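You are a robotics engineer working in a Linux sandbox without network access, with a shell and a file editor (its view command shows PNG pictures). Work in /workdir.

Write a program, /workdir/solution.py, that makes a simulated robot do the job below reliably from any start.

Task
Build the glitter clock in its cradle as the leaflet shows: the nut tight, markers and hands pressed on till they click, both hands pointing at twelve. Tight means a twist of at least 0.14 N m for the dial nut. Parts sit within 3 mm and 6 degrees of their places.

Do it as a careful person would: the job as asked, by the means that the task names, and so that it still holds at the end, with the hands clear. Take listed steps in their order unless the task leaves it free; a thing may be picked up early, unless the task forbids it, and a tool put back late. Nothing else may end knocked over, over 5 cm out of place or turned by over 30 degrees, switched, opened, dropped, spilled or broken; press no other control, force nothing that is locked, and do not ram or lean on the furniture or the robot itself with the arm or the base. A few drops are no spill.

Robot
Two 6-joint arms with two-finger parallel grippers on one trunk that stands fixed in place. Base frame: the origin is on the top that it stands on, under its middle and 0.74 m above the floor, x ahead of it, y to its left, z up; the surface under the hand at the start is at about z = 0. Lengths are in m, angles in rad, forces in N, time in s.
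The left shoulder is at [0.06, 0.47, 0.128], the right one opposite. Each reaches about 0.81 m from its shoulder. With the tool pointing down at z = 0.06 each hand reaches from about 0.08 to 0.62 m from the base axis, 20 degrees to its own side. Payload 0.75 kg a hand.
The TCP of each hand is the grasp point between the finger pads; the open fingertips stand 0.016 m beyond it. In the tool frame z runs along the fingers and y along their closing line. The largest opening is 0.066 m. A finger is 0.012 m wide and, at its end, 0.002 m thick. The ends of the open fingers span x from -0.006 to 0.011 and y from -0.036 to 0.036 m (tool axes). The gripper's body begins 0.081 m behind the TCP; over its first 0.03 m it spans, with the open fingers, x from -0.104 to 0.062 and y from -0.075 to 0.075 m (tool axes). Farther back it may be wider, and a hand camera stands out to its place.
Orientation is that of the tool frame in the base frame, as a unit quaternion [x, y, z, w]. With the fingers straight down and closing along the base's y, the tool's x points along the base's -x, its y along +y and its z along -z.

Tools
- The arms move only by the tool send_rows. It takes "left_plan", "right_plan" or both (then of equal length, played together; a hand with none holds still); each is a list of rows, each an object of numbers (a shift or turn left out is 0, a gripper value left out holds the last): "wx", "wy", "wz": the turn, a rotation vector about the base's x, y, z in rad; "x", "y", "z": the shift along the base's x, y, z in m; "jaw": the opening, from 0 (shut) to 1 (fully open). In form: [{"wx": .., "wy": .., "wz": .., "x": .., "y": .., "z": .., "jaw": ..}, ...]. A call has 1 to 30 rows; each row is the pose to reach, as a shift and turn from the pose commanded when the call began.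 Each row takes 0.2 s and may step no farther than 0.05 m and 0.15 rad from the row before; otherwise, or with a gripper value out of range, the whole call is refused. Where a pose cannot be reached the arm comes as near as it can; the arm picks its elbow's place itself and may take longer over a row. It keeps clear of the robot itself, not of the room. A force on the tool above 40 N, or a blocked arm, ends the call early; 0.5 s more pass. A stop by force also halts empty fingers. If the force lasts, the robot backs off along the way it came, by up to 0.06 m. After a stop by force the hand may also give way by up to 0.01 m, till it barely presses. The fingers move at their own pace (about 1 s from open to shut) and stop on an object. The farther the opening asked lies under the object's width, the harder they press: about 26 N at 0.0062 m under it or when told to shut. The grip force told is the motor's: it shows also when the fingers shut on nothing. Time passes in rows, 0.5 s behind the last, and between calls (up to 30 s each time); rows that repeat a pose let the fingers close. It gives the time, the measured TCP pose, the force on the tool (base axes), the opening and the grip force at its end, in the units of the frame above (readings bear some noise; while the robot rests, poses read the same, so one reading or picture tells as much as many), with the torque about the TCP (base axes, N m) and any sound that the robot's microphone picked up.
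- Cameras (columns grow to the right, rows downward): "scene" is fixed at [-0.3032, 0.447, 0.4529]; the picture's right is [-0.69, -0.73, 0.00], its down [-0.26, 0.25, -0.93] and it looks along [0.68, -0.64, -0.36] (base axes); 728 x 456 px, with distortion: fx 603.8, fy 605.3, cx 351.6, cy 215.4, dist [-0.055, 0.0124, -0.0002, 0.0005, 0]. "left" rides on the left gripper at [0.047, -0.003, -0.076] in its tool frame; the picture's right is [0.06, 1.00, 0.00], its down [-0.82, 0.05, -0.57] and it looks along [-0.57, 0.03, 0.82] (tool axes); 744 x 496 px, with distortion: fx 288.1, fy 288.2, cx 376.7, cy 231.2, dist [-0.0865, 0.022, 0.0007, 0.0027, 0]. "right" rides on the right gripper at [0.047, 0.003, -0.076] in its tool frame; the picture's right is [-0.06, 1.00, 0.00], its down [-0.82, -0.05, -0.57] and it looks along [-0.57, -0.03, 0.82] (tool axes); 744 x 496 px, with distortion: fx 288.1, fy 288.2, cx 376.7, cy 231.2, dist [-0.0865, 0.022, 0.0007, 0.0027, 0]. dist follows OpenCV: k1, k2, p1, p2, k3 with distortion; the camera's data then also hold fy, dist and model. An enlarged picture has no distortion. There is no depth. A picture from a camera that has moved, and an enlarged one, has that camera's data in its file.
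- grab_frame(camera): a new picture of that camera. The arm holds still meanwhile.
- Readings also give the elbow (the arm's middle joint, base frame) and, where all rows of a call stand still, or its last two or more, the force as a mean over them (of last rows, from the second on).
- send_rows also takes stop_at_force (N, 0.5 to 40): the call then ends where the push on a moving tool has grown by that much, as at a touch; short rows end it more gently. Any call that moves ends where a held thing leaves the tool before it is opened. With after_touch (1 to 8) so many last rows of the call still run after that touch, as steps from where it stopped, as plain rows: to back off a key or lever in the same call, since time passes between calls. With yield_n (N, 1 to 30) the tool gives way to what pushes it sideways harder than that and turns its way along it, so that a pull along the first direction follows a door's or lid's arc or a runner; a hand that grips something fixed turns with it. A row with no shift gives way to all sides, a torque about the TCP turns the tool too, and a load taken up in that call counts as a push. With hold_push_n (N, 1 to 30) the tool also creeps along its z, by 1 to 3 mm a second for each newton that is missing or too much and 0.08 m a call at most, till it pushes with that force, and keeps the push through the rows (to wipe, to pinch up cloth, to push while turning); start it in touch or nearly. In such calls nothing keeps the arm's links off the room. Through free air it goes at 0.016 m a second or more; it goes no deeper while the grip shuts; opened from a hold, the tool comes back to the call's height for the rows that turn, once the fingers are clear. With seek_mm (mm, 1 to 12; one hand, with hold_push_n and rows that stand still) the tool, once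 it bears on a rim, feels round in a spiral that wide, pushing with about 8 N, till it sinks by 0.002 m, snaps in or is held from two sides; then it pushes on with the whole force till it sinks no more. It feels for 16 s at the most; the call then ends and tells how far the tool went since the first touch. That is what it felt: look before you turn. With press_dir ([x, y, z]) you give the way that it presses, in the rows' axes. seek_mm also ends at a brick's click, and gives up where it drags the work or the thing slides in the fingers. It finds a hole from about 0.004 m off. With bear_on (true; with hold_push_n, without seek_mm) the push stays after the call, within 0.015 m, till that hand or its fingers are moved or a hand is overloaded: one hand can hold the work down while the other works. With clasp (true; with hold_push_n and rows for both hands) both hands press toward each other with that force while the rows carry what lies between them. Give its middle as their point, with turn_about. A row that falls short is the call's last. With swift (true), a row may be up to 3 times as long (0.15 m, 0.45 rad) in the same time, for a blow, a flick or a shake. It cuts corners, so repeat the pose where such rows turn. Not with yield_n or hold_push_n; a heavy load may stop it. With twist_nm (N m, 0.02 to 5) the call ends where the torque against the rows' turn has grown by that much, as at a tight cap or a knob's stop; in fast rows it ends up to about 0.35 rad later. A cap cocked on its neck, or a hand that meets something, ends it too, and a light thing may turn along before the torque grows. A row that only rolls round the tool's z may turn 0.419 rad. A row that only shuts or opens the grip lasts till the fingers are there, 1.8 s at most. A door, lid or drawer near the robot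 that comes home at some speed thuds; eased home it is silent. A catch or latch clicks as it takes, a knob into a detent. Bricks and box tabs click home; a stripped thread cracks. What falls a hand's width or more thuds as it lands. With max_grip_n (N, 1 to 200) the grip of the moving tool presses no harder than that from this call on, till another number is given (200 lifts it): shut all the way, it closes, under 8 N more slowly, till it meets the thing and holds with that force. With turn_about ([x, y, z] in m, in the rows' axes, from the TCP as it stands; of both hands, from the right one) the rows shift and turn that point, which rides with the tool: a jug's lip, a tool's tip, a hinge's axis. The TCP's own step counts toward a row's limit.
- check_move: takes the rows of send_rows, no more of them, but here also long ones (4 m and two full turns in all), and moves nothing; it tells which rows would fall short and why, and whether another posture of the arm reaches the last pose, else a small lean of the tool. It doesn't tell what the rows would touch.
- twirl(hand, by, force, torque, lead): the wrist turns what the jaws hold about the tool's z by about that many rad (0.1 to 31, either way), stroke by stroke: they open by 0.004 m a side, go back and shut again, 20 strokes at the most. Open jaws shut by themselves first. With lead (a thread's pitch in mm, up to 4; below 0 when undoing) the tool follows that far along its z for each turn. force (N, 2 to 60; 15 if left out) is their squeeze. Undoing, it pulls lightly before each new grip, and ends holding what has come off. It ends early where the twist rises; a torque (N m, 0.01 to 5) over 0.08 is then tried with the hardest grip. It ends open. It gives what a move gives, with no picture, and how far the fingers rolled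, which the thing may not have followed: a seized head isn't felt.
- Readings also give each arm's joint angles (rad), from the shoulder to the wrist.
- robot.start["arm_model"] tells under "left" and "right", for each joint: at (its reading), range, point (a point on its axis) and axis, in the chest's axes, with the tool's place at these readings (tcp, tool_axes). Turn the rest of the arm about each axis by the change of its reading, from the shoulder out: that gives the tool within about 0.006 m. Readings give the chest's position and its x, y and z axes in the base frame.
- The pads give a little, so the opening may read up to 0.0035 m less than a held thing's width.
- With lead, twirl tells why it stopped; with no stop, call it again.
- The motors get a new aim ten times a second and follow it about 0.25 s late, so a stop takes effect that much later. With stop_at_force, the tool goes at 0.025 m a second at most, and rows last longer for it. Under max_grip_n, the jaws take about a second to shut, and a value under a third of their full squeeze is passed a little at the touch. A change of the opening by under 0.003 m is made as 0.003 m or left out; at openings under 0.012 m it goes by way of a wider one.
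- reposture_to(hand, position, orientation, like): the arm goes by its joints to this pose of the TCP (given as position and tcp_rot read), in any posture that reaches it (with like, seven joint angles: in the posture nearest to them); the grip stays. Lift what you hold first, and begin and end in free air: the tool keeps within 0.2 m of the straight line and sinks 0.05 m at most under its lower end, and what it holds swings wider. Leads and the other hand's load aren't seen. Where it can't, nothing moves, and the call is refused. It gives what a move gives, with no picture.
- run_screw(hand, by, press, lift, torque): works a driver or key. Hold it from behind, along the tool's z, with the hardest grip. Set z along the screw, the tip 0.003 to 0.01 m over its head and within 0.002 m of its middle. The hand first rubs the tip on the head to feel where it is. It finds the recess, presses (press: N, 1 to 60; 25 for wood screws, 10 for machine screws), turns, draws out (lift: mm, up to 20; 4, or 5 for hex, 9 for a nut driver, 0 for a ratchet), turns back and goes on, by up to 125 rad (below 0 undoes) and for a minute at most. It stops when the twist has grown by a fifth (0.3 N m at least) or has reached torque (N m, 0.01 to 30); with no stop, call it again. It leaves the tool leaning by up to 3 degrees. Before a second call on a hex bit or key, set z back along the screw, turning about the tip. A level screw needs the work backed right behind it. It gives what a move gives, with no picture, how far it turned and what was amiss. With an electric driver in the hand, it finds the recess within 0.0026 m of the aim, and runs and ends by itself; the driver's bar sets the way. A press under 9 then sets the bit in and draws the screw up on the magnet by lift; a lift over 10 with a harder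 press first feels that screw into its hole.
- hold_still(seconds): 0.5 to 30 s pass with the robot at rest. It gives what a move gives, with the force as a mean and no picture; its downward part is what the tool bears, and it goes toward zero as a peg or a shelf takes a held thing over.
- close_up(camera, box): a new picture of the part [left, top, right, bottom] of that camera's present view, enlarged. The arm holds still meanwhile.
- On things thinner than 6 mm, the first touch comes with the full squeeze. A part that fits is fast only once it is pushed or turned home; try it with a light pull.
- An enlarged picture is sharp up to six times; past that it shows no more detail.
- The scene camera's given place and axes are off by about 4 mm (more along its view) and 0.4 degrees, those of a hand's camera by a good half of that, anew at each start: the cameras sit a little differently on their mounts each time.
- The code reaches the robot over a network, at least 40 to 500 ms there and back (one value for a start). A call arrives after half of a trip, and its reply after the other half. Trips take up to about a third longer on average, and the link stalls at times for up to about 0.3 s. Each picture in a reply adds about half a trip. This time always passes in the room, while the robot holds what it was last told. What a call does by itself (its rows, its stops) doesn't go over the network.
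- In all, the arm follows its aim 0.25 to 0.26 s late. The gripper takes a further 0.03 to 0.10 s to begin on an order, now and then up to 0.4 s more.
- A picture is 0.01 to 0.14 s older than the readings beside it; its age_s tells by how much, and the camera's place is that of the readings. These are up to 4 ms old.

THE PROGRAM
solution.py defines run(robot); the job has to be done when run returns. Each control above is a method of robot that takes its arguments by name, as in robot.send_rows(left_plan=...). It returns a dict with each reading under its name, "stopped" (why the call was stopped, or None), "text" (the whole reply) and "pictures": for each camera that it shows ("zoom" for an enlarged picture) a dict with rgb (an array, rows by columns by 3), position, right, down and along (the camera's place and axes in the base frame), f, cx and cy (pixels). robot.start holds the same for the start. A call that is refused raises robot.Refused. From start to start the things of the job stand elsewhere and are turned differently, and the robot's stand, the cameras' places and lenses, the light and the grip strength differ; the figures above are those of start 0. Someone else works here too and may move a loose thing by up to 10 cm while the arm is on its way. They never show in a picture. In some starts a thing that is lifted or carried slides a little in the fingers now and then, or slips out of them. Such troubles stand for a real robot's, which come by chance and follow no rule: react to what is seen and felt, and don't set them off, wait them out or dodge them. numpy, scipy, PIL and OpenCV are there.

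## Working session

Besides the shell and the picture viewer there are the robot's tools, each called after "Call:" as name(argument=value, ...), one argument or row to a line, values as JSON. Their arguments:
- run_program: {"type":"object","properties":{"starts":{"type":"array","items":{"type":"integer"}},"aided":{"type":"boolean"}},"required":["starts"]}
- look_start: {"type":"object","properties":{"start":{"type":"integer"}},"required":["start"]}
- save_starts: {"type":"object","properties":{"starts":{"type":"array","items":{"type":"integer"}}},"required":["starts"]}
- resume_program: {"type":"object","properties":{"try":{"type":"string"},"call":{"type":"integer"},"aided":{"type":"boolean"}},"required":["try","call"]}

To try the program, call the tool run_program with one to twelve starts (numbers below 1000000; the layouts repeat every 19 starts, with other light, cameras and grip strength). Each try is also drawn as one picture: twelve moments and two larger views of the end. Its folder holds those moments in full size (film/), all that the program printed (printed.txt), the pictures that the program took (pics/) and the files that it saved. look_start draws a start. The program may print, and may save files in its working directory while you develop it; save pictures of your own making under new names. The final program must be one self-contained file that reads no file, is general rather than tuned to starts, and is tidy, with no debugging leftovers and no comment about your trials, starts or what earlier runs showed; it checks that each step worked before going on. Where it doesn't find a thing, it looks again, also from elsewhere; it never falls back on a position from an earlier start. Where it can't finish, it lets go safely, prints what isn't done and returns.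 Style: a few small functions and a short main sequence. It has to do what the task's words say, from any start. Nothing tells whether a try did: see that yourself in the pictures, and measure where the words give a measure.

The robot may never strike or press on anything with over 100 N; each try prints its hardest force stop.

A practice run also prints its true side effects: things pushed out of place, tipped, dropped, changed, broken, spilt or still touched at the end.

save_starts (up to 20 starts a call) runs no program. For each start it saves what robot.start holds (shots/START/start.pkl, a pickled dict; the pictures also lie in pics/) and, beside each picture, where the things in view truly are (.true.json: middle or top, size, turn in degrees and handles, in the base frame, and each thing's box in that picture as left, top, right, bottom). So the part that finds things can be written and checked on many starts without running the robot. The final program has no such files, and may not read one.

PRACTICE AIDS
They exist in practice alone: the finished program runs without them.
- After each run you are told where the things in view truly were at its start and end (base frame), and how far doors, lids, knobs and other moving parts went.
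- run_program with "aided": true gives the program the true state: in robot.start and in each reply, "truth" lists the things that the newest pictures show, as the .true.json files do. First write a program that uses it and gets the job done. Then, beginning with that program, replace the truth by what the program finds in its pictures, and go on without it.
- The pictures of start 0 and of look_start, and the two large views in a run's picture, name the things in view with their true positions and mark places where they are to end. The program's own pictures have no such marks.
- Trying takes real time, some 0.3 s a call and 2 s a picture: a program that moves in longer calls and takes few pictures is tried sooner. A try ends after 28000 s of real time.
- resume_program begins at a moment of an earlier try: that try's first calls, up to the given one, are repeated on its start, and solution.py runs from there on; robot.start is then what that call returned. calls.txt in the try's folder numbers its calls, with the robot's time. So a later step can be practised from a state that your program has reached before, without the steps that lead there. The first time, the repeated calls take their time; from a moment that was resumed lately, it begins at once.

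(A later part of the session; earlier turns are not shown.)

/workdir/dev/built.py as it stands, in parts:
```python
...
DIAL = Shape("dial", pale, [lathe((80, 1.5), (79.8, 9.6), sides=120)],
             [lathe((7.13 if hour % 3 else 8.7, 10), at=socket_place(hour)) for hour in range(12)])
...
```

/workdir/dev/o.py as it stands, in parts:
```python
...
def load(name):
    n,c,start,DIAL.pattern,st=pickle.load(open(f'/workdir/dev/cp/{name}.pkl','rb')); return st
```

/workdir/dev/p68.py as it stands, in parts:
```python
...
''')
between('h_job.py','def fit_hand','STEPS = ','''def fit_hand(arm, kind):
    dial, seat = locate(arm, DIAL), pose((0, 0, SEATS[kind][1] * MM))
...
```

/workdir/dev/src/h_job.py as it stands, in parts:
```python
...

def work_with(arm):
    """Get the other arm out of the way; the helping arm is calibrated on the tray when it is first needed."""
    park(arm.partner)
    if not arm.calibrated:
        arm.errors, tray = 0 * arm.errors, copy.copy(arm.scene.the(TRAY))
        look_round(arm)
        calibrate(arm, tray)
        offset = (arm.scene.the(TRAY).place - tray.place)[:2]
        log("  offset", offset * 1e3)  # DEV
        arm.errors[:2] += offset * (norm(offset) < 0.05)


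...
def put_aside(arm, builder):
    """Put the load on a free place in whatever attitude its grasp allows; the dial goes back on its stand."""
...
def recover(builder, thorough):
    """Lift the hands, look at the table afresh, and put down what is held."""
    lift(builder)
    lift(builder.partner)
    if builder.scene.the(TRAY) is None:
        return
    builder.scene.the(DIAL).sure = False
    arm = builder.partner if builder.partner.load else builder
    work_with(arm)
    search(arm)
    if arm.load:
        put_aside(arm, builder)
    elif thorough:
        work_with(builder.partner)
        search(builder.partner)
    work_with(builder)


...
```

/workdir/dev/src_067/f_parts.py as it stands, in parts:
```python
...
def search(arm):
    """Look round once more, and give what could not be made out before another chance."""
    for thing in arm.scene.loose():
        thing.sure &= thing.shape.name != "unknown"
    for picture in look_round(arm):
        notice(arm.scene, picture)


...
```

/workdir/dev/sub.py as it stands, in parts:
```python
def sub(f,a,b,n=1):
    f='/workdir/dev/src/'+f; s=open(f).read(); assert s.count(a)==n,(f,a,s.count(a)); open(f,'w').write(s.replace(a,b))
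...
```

View /workdir/runs/068_start44/film.png

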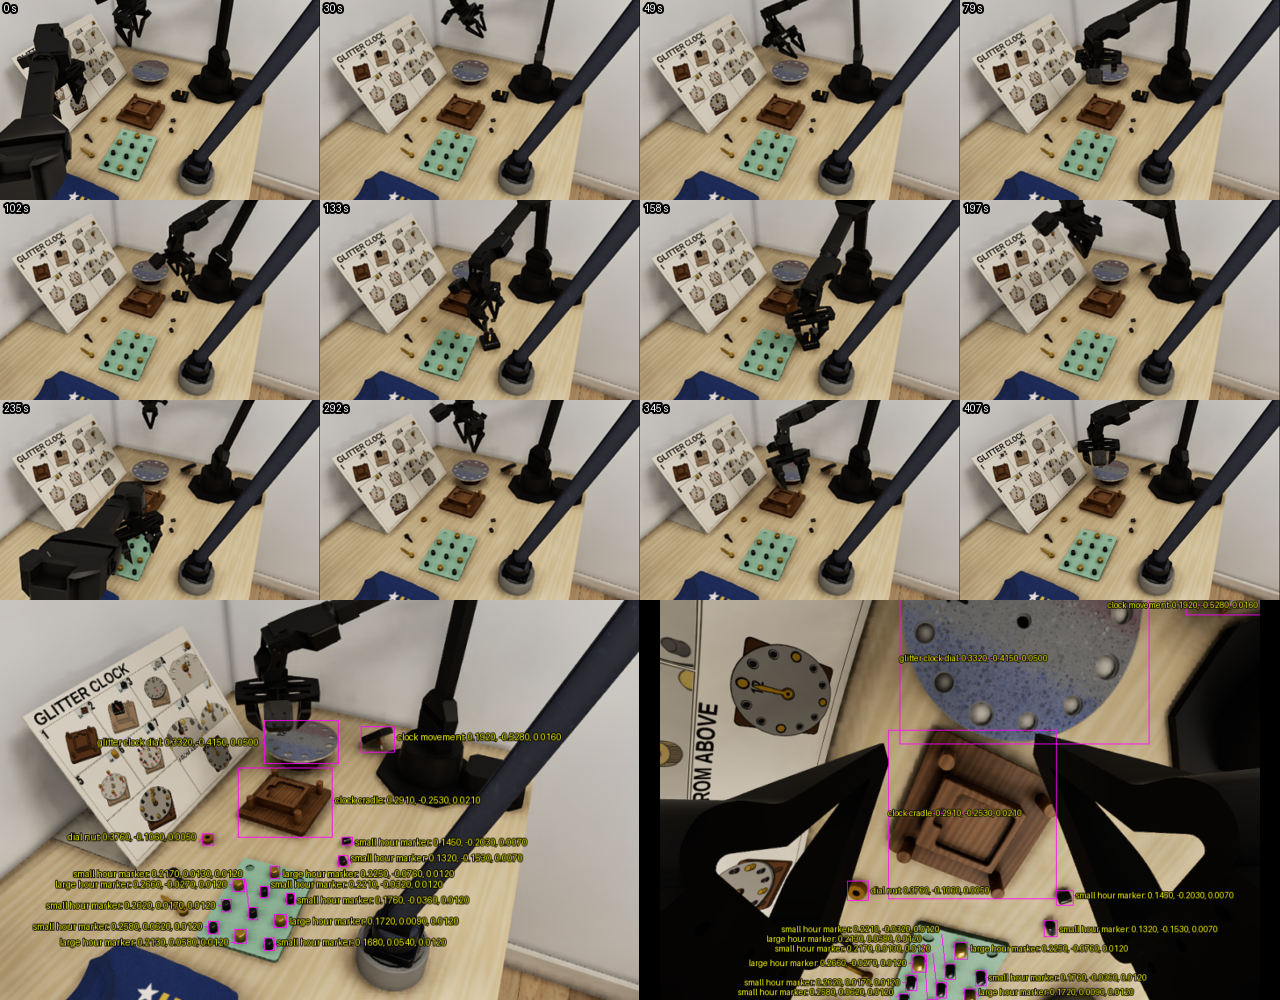

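```bash
cd /workdir; cat dev/src/e_survey.py | head -80; cat dev/src/d_scene.py; grep -l "cradle is no longer\|movement is no longer\|dial is no longer" runs/0[4-6]*/log.txt | tr '\n' ' '; ls -d runs/0[4-6]* | wc -l
```

```text
from d_scene import *  # DEV


# ---------------------------------------------------------------- looking round and calibrating

# Where the hands look round from: bearing (degrees) and distance from the shoulder, height, pitch (degrees).
LOOKOUTS = {"right": [(-10, 0.3, 0.26, 0), (-10, 0.24, 0.2, -15), (40, 0.24, 0.2, -15), (70, 0.24, 0.2, -15),
                      (50, 0.3, 0.26, 0), (50, 0.5, 0.26, 15), (60, 0.45, 0.26, 0), (70, 0.5, 0.26, 15)],
            "left": [(-75, 0.3, 0.25, -10), (-65, 0.36, 0.25, -10), (-45, 0.4, 0.25, 0)]}
PARKING = {"right": (25, 0.27, 0.26, 0), "left": (-5, 0.26, 0.24, 0)}
# Distance, and in degrees the line of sight's yaw, its slant and how far below the picture's middle it lies.
CALIBRATION_VIEWS = [(0.26, 0, 10, 10), (0.36, 0, 30, 0), (0.25, 0, 50, 15), (0.3, -70, 20, 15), (0.2, -140, 30, 5),
                     (0.2, -40, 45, 10), (0.18, 0, 5, 15), (0.2, 40, 45, 10), (0.22, 70, 25, 10), (0.2, 140, 30, 5)]
LOOSELY = (15, 15, 10, 4, 4, 10)


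def station(arm, bearing, distance, height, pitch):
    place = arm.shoulder * (1, 1, 0) + (distance * np.cos(bearing * DEG), distance * np.sin(bearing * DEG), height)
    return pose(place) @ downward(bearing * DEG, pitch * DEG)


def park(arm):
    parking = station(arm, *PARKING[arm.side])
    if norm(arm.tool[:3, 3] - parking[:3, 3]) > 0.04:
        arm.travel(parking)


def look_round(arm):
    """Wide pictures of the whole table, each time from slightly different places."""
    pictures, shift = [], np.array([(0, 0, 0, 0), (7, 0.01, 0.01, 2), (3, -0.02, 0.03, -4)])[arm.rounds % 3]
    arm.rounds += 1
    for lookout in LOOKOUTS[arm.side]:
        arm.travel(station(arm, *lookout + shift))
        pictures.append(arm.picture())
    if arm.calibrated:
        return pictures
    arm.tint = table_tint([picture.data for picture in pictures])
    return [arm.develop(picture.data) for picture in pictures]


def adjust(arm, landmark, fits, freedom):
    """Find the arm's errors, and the landmark's place, that explain these fits; tells how far off each stays."""
    joints = np.array([fit.pictures[0].joints for fit in fits])
    seen = np.array([inv(fit.pictures[0].camera) @ fit.pose for fit in fits])
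    noise = inv([fit.information + np.eye(6) for fit in fits]) + np.diag(np.repeat([0.2 * MM, 0.0007], 3) ** 2)
    weights, start = inv(np.linalg.cholesky(noise)), landmark.pose
    spread = np.r_[ERROR_SPREAD, freedom, freedom, 10 * freedom]

    def placed(values):
        return start @ pose((*values[21:23], 0)) @ spin(2, values[23])

    def misfit(values):
        gaps = to_vector(inv(arm.true_camera(joints, values[:21]) @ seen) @ placed(values))
        return np.r_[(weights @ gaps[..., None]).ravel(), values / spread]

    result = least_squares(misfit, np.r_[arm.errors, 0, 0, 0], x_scale=spread, loss="soft_l1", f_scale=3, ftol=1e-4)
    arm.errors, landmark.pose = result.x[:21], placed(result.x)
    return np.sqrt(np.mean(result.fun[:-24].reshape(-1, 6) ** 2, 1))


def calibrate(arm, landmark):
    """Learn what the arm's readings miss by looking at one thing from many sides."""
    shape, fits = landmark.shape, []
    asides, shares = np.meshgrid(np.arange(-45, 46, 15), (1, 0.75, 0.5))
    for distance, yaw, slant, drop in CALIBRATION_VIEWS:
        top = landmark.place + (0, 0, shape.height)
        tool = arm.view(top, distance, (yaw + asides) * DEG, slant * shares * DEG, drop * DEG,
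                        (asides / 30) ** 2 + 3 * (1 - shares), least=0.03)
        if tool is None:
            continue
        arm.travel(tool, margin=0.03)
        picture = arm.picture(top, shape.radius + 0.025)
        guesses = [guess for fit in spot(picture, shape, landmark.place[2]) for guess in fit.pose @ turns(2)
                   if abs(heading(inv(landmark.pose) @ guess)) < 0.25]
        fit = best_fit([picture], shape, [landmark.pose] + guesses, LOOSELY, (12, 6, 3, 1.5, 1), 320)
        log("  view", np.round(to_vector(inv(landmark.pose) @ fit.pose) * 1e3, 1), round(fit.match, 2))  # DEV
        if fit.match > 0.3:
            fits.append(fit)
            misfits = adjust(arm, landmark, fits, 0.02)
            log("   adjust", np.round(misfits, 1))  # DEV
from c_arm import *  # DEV


# ---------------------------------------------------------------- what stands on the table

class Thing:
    """Something in the scene: `sure` once it was seen from close by, `fitted` once it is part of the clock."""

    def __init__(self, shape, frame, seen_from=None):
        self.shape, self.pose, self.seen_from = shape, frame, seen_from
        self.sure, self.fitted, self.askew, self.setbacks, self.turned = False, False, False, 0, 0

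    @property
    def place(self):
        return self.pose[:3, 3]

    @property
    def middle(self):
        return (self.pose @ pose(self.shape.middle))[:3, 3]

    def solids(self, margin=0.0):
        return [moved(self.pose, solid + margin * np.sign(solid - solid.mean(0))) for solid in self.shape.bulk]


TRUNK = Shape("trunk", black, [lathe((75, 0), (75, 110)), lathe((55, 0), (55, 700))])
ARM_BASE = Shape("arm base", black, [lathe((105, 0), (105, 25)), lathe((70, 0), (70, 150))])
STAND = Shape("stand", brown, [lathe((45, 0), (45, 45))])
BIG = [TRAY, CRADLE, MOVEMENT, DIAL]
MAP_STEP, MAP_CORNER, MAP_SIZE = 0.005, np.array([-0.3, -0.9]), (240, 340)
GROUND = np.stack([*np.meshgrid(*[MAP_CORNER[i] + MAP_STEP * np.arange(MAP_SIZE[i]) for i in (0, 1)], indexing="ij"),
                   np.zeros(MAP_SIZE)], -1)


def distance_map(blocked):
    return cv2.distanceTransform((~blocked).astype(np.uint8), cv2.DIST_L2, 5) * MAP_STEP


def look_up(ground_map, points):
    cells = np.clip(np.round((points[..., :2] - MAP_CORNER) / MAP_STEP), 0, np.array(MAP_SIZE) - 1).astype(int)
    return ground_map[cells[..., 0], cells[..., 1]]


def tidied(mask, holes, specks):
    closed = cv2.morphologyEx(mask.astype(np.uint8), cv2.MORPH_CLOSE, np.ones((holes, holes)))
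    return cv2.morphologyEx(closed, cv2.MORPH_OPEN, np.ones((specks, specks))) > 0


class Scene:
    """The known things, maps of the distance to the walls and leaflet and to cloth, and a lost part's material."""

    def __init__(self):
        self.stand = Thing(STAND, pose((0, 0, -1)))
        self.fixed = [self.stand, Thing(TRUNK, pose())] + [Thing(ARM_BASE, pose((0.06, y, 0))) for y in (-0.47, 0.47)]
        self.things, self.missing = [], None
        self.room = self.cloth = np.ones(MAP_SIZE)

    def the(self, shape):
        return next((thing for thing in self.things if thing.shape is shape), None)

    def built_in(self, shape):
        return next((thing for thing in self.things if thing.shape is shape and thing.fitted), None)

    def loose(self):
        return [thing for thing in self.things if thing.shape not in BIG and not thing.fitted]

    def move(self, thing, frame):
        """Note a thing's new pose; the parts of the clock move together, and by less than an eighth of a turn."""
        if thing.fitted:
            frame = min(frame @ turns(4), key=lambda each: abs(heading(inv(thing.pose) @ each)))
        change = frame @ inv(thing.pose)
        for other in self.things:
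            if other is thing or other.fitted and thing.fitted:
                other.pose = change @ other.pose

    def level(self, place):
        """The height of what a small thing rests on at this place."""
        for shape, top in ((DIAL, FACE), (TRAY, 5 * MM)):
            thing = self.the(shape)
            if thing and shape.distance(moved(inv(thing.pose), np.array([[*place[:2], thing.place[2]]])))[0] < 0:
                return thing.place[2] + top
        return 0.0

    def room_gap(self, points):
        leaning = points - points[..., 2:] * (0.3, 0, 0)
        return look_up(self.room, leaning).min(-1)

    def gap(self, points, ignore=()):
        """The least distance from each set of points to anything."""
        gaps = np.minimum(points[..., 2], outside(look_up(self.cloth, points) - MAP_STEP, points[..., 2] - 0.045))
        gaps = np.minimum(gaps.min(-1), self.room_gap(points) - MAP_STEP)
        low, high = points.reshape(-1, 3).min(0), points.reshape(-1, 3).max(0)
        for thing in self.fixed + self.things:
            extent = (thing.shape.radius + 0.05,) * 2 + (0.1,)
            if thing not in ignore and (thing.place > low - extent).all() and (thing.place < high + extent).all():
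                gaps = np.minimum(gaps, thing.shape.distance(moved(inv(thing.pose), points)).min(-1))
        return gaps

    def chart(self, pictures, dial):
        """Make the maps from wide pictures: the walls and the leaflet are paler than the table."""
        total, weight, cloth = np.zeros((3, *MAP_SIZE))
        for picture in map(copy.copy, pictures):
            picture.hide(dial.solids(0.015))
            pixels = picture.project(GROUND)
            shown = picture.shows(pixels) & ((GROUND - picture.camera[:3, 3]) @ picture.camera[:3, 2] > 0.1)
            colours = picture.sample(pixels)
            share = shown * picture.likeness(plain, colours)
            total, weight = total + share * picture.likeness(paleness, colours), weight + share
            cloth += shown * (picture.likeness(navy, colours) - 2 * share)
        sums = [cv2.GaussianBlur(layer, (0, 0), 1) + 1e-4 * cv2.GaussianBlur(layer, (0, 0), 12) for layer in (total, weight)]
        shade = sums[0] / (sums[1] + 1e-12)
        x, y = GROUND[..., 0], GROUND[..., 1]
        table = np.median(shade[(abs(x - 0.35) < 0.1) & (abs(y + 0.25) < 0.3)])
        tall = tidied((shade > table + 0.055) & ((x > 0.35) & (y < 0.1) | (x > 0.6) | (x > 0.25) & (y < -0.55)), 3, 13)
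        tall = np.logical_or.accumulate(tall | tall[int((0.3 - MAP_CORNER[0]) / MAP_STEP)])
        self.room = distance_map(tall) - distance_map(~tall)
        self.cloth = distance_map(tidied(tidied((cloth > 0.3) & (x > 0.1) & (y > 0), 1, 5), 25, 1))


# ---------------------------------------------------------------- recognising the large things

def best_fit(pictures, shape, guesses, slack, reaches, count=160):
    return max((Fit(pictures, shape, guess, slack, reaches, count) for guess in guesses), key=lambda fit: fit.match)


def twelve_direction(picture, middle):
    """The dial's yaw from its colours: it is blue at nine and red at three."""
    points = middle + MM * np.array([(x, y, 0) for x in range(-55, 56, 5) for y in range(-55, 56, 5)
                                     if np.hypot(x, y) < 55])
    pixels = picture.project(points)
    redness = picture.likeness(lambda red, blue, light: red - blue / 2, picture.sample(pixels[None]))[0]
    shown = picture.shows(pixels)
    slope = np.linalg.lstsq(np.c_[points[:, :2], np.ones(len(points))][shown], redness[shown], rcond=None)[0]
    return np.arctan2(slope[1], slope[0])


def wall_contrast(picture, frame):
    """How much brighter the wall round the cradle's pocket and notch is than the shade on its two sides."""
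    x, y = np.meshgrid(np.arange(-45, 46), np.arange(-45, 52))
    block, pocket, notch = (np.maximum(abs(x) - width / 2, abs(y - middle) - length / 2)
                            for width, length, middle in ((73, 83, 5), (57.5, 57.5, 0), (19, 40, 19)))
    beside = np.maximum(block, -np.minimum(pocket, notch))
    light = np.log(picture.sample(picture.project(moved(frame, MM * np.dstack([x, y, 35 + 0 * x]))))[..., 0] + 10)
    return light[abs(beside + 2) < 1.5].mean() - light[abs(beside - 1.5) < 1.1].mean()


def spot(picture, shape, level, tilt=0):
    """Fits for all that looks like this large thing in a picture, at about this level and tilt."""
    sides, leans = shape.size[:2], [turn @ spin(0, tilt) @ inv(turn) for turn in turns(6 if tilt else 1)]
    top = level + shape.solids[0][:, 2].max()
    for blob in blobs(picture, shape.material, top, 0.6 * sides.min(), 9):
        if blob.width < 0.75 * sides.min() or blob.length > 1.25 * sides.max() + 0.025:
            continue
        if shape is DIAL:
            blob.middle = cv2.minEnclosingCircle(blob.edge / np.float32(MM))[0] * np.array(MM)
            yaws = twelve_direction(picture, np.array([*blob.middle, top])) + np.array([0, -12, 12]) * DEG
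        else:
            yaws = blob.direction + np.arange(1, 5, 2 if shape is TRAY else 1) * np.pi / 2
        yield best_fit([picture], shape, [pose((*blob.middle, level)) @ lean @ spin(2, yaw) for lean in leans for yaw in yaws],
                       (15, 15, 10, 4, 4, 15), (12,) * (3 if tilt else 1) + (6, 3), 240)
runs/051_start19/log.txt runs/054_start21/log.txt runs/054_start25/log.txt runs/054_start26/log.txt runs/054_start28/log.txt runs/064_start35/log.txt runs/066_start48/log.txt runs/068_start44/log.txt 99
```

```bash
cd /workdir; grep -n "pic " runs/068_start44/log.txt | sed -n '22,42p'; grep -n "no longer" runs/068_start44/log.txt; sed -n '84,96p' runs/068_start44/calls.txt; grep -h "slipped" runs/0[3-6]*/log.txt | sed 's/.*the \(.*\) has slipped \(in\|out\).*/\1 \2/' | sed 's/.* the //' | sort | uniq -c
```

```text
49:  pic 22 call 45 t 79.3
51:  pic 23 call 48 t 87.9
52:  pic 24 call 49 t 87.9
53:  pic 25 call 52 t 96.4
54:  pic 26 call 53 t 96.4
59:  pic 27 call 55 t 102.4
63:  pic 28 call 62 t 116.4
65:  pic 29 call 64 t 121.8
68:  pic 30 call 71 t 136.1
69:  pic 31 call 72 t 136.1
70:  pic 32 call 74 t 141.4
71:  pic 33 call 75 t 141.4
74:  pic 34 call 78 t 149.2
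78:  pic 35 call 84 t 161.1
80:  pic 36 call 88 t 169.0
82:  pic 37 call 89 t 169.0
85:  pic 38 call 92 t 176.1
88:  pic 39 call 96 t 182.4
89:  pic 40 call 98 t 184.6
90:  pic 41 call 100 t 187.5
91:  pic 42 call 102 t 189.8
84:TROUBLE the movement the cradle is no longer where it was
84 161.1 s close_up
85 165.4 s send_rows
86 167.2 s send_rows
87 169.0 s send_rows
88 169.1 s close_up
89 169.3 s close_up
90 172.4 s send_rows
91 176.1 s send_rows
92 176.2 s grab_frame
93 178.4 s send_rows
94 180.4 s hold_still
95 182.4 s send_rows
96 182.5 s grab_frame
      4 dial out
      5 hour hand out
      2 minute hand out
      1 movement in
      7 movement out
      1 nut out
      1 small marker out
```

```bash
cd /workdir/dev; python3 - <<'EOF'
from sub import *
sub('h_job.py','''    """Lift the hands, look at the table afresh, and put down what is held."""
''','''    """Lift the hands, look at the table afresh, and put down what is held; the dial is not carried about for that."""
''')
sub('h_job.py','''    work_with(arm)
    search(arm)
    if arm.load:
''','''    work_with(arm)
    if arm.load and arm.load.shape is DIAL and not thorough:
        put_aside(arm, builder)
    search(arm)
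    if arm.load:
''')
EOF
python3 build.py /workdir/solution.py; cat > chk.py <<'EOF'
import ast,builtins,re,sys,collections
s=open('/workdir/solution.py').read(); t=ast.parse(s)
defined=set(dir(builtins)); used=collections.Counter()
for n in ast.walk(t):
    if isinstance(n,(ast.FunctionDef,ast.ClassDef)): defined.add(n.name)
    elif isinstance(n,ast.arg): defined.add(n.arg)
    elif isinstance(n,ast.alias): defined.add((n.asname or n.name).split('.')[0])
    elif isinstance(n,ast.ExceptHandler) and n.name: defined.add(n.name)
    elif isinstance(n,ast.Name):
        if isinstance(n.ctx,ast.Store): defined.add(n.id)
        else: used[n.id]+=1
    elif isinstance(n,ast.Attribute) and isinstance(n.ctx,ast.Load): used[n.attr]+=1
print('undefined',{n.id for n in ast.walk(t) if isinstance(n,ast.Name)}-defined)
print('unused',[d for d in defined-set(dir(builtins)) if not used[d]])
L=s.split('\n'); print(len(L),'lines; long',[(i+1,len(l)) for i,l in enumerate(L) if len(l)>135]); print(re.findall(r'.*(?:DEV|\blog\(|open\().*',s))
EOF
python3 chk.py
```

```text
1897 lines; longest 135
undefined set()
unused ['__init__', 'run', '_']
1897 lines; long []
['        logs = np.log(((self.rgb if rgb is None else rgb) + 3) / (self.white + 3).astype(np.float32))', '    grey = np.log(picture.sample(pixels).mean(2) + 10)', '    chroma = np.log(rgb[:, ::2] / rgb[:, 1:2])', '    light = np.log(picture.sample(picture.project(moved(frame, MM * np.dstack([x, y, 35 + 0 * x]))))[..., 0] + 10)', '        votes = votes + np.log(0.02 + cv2.remap(layer, pixels.astype(np.float32), None, cv2.INTER_LINEAR))']
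```

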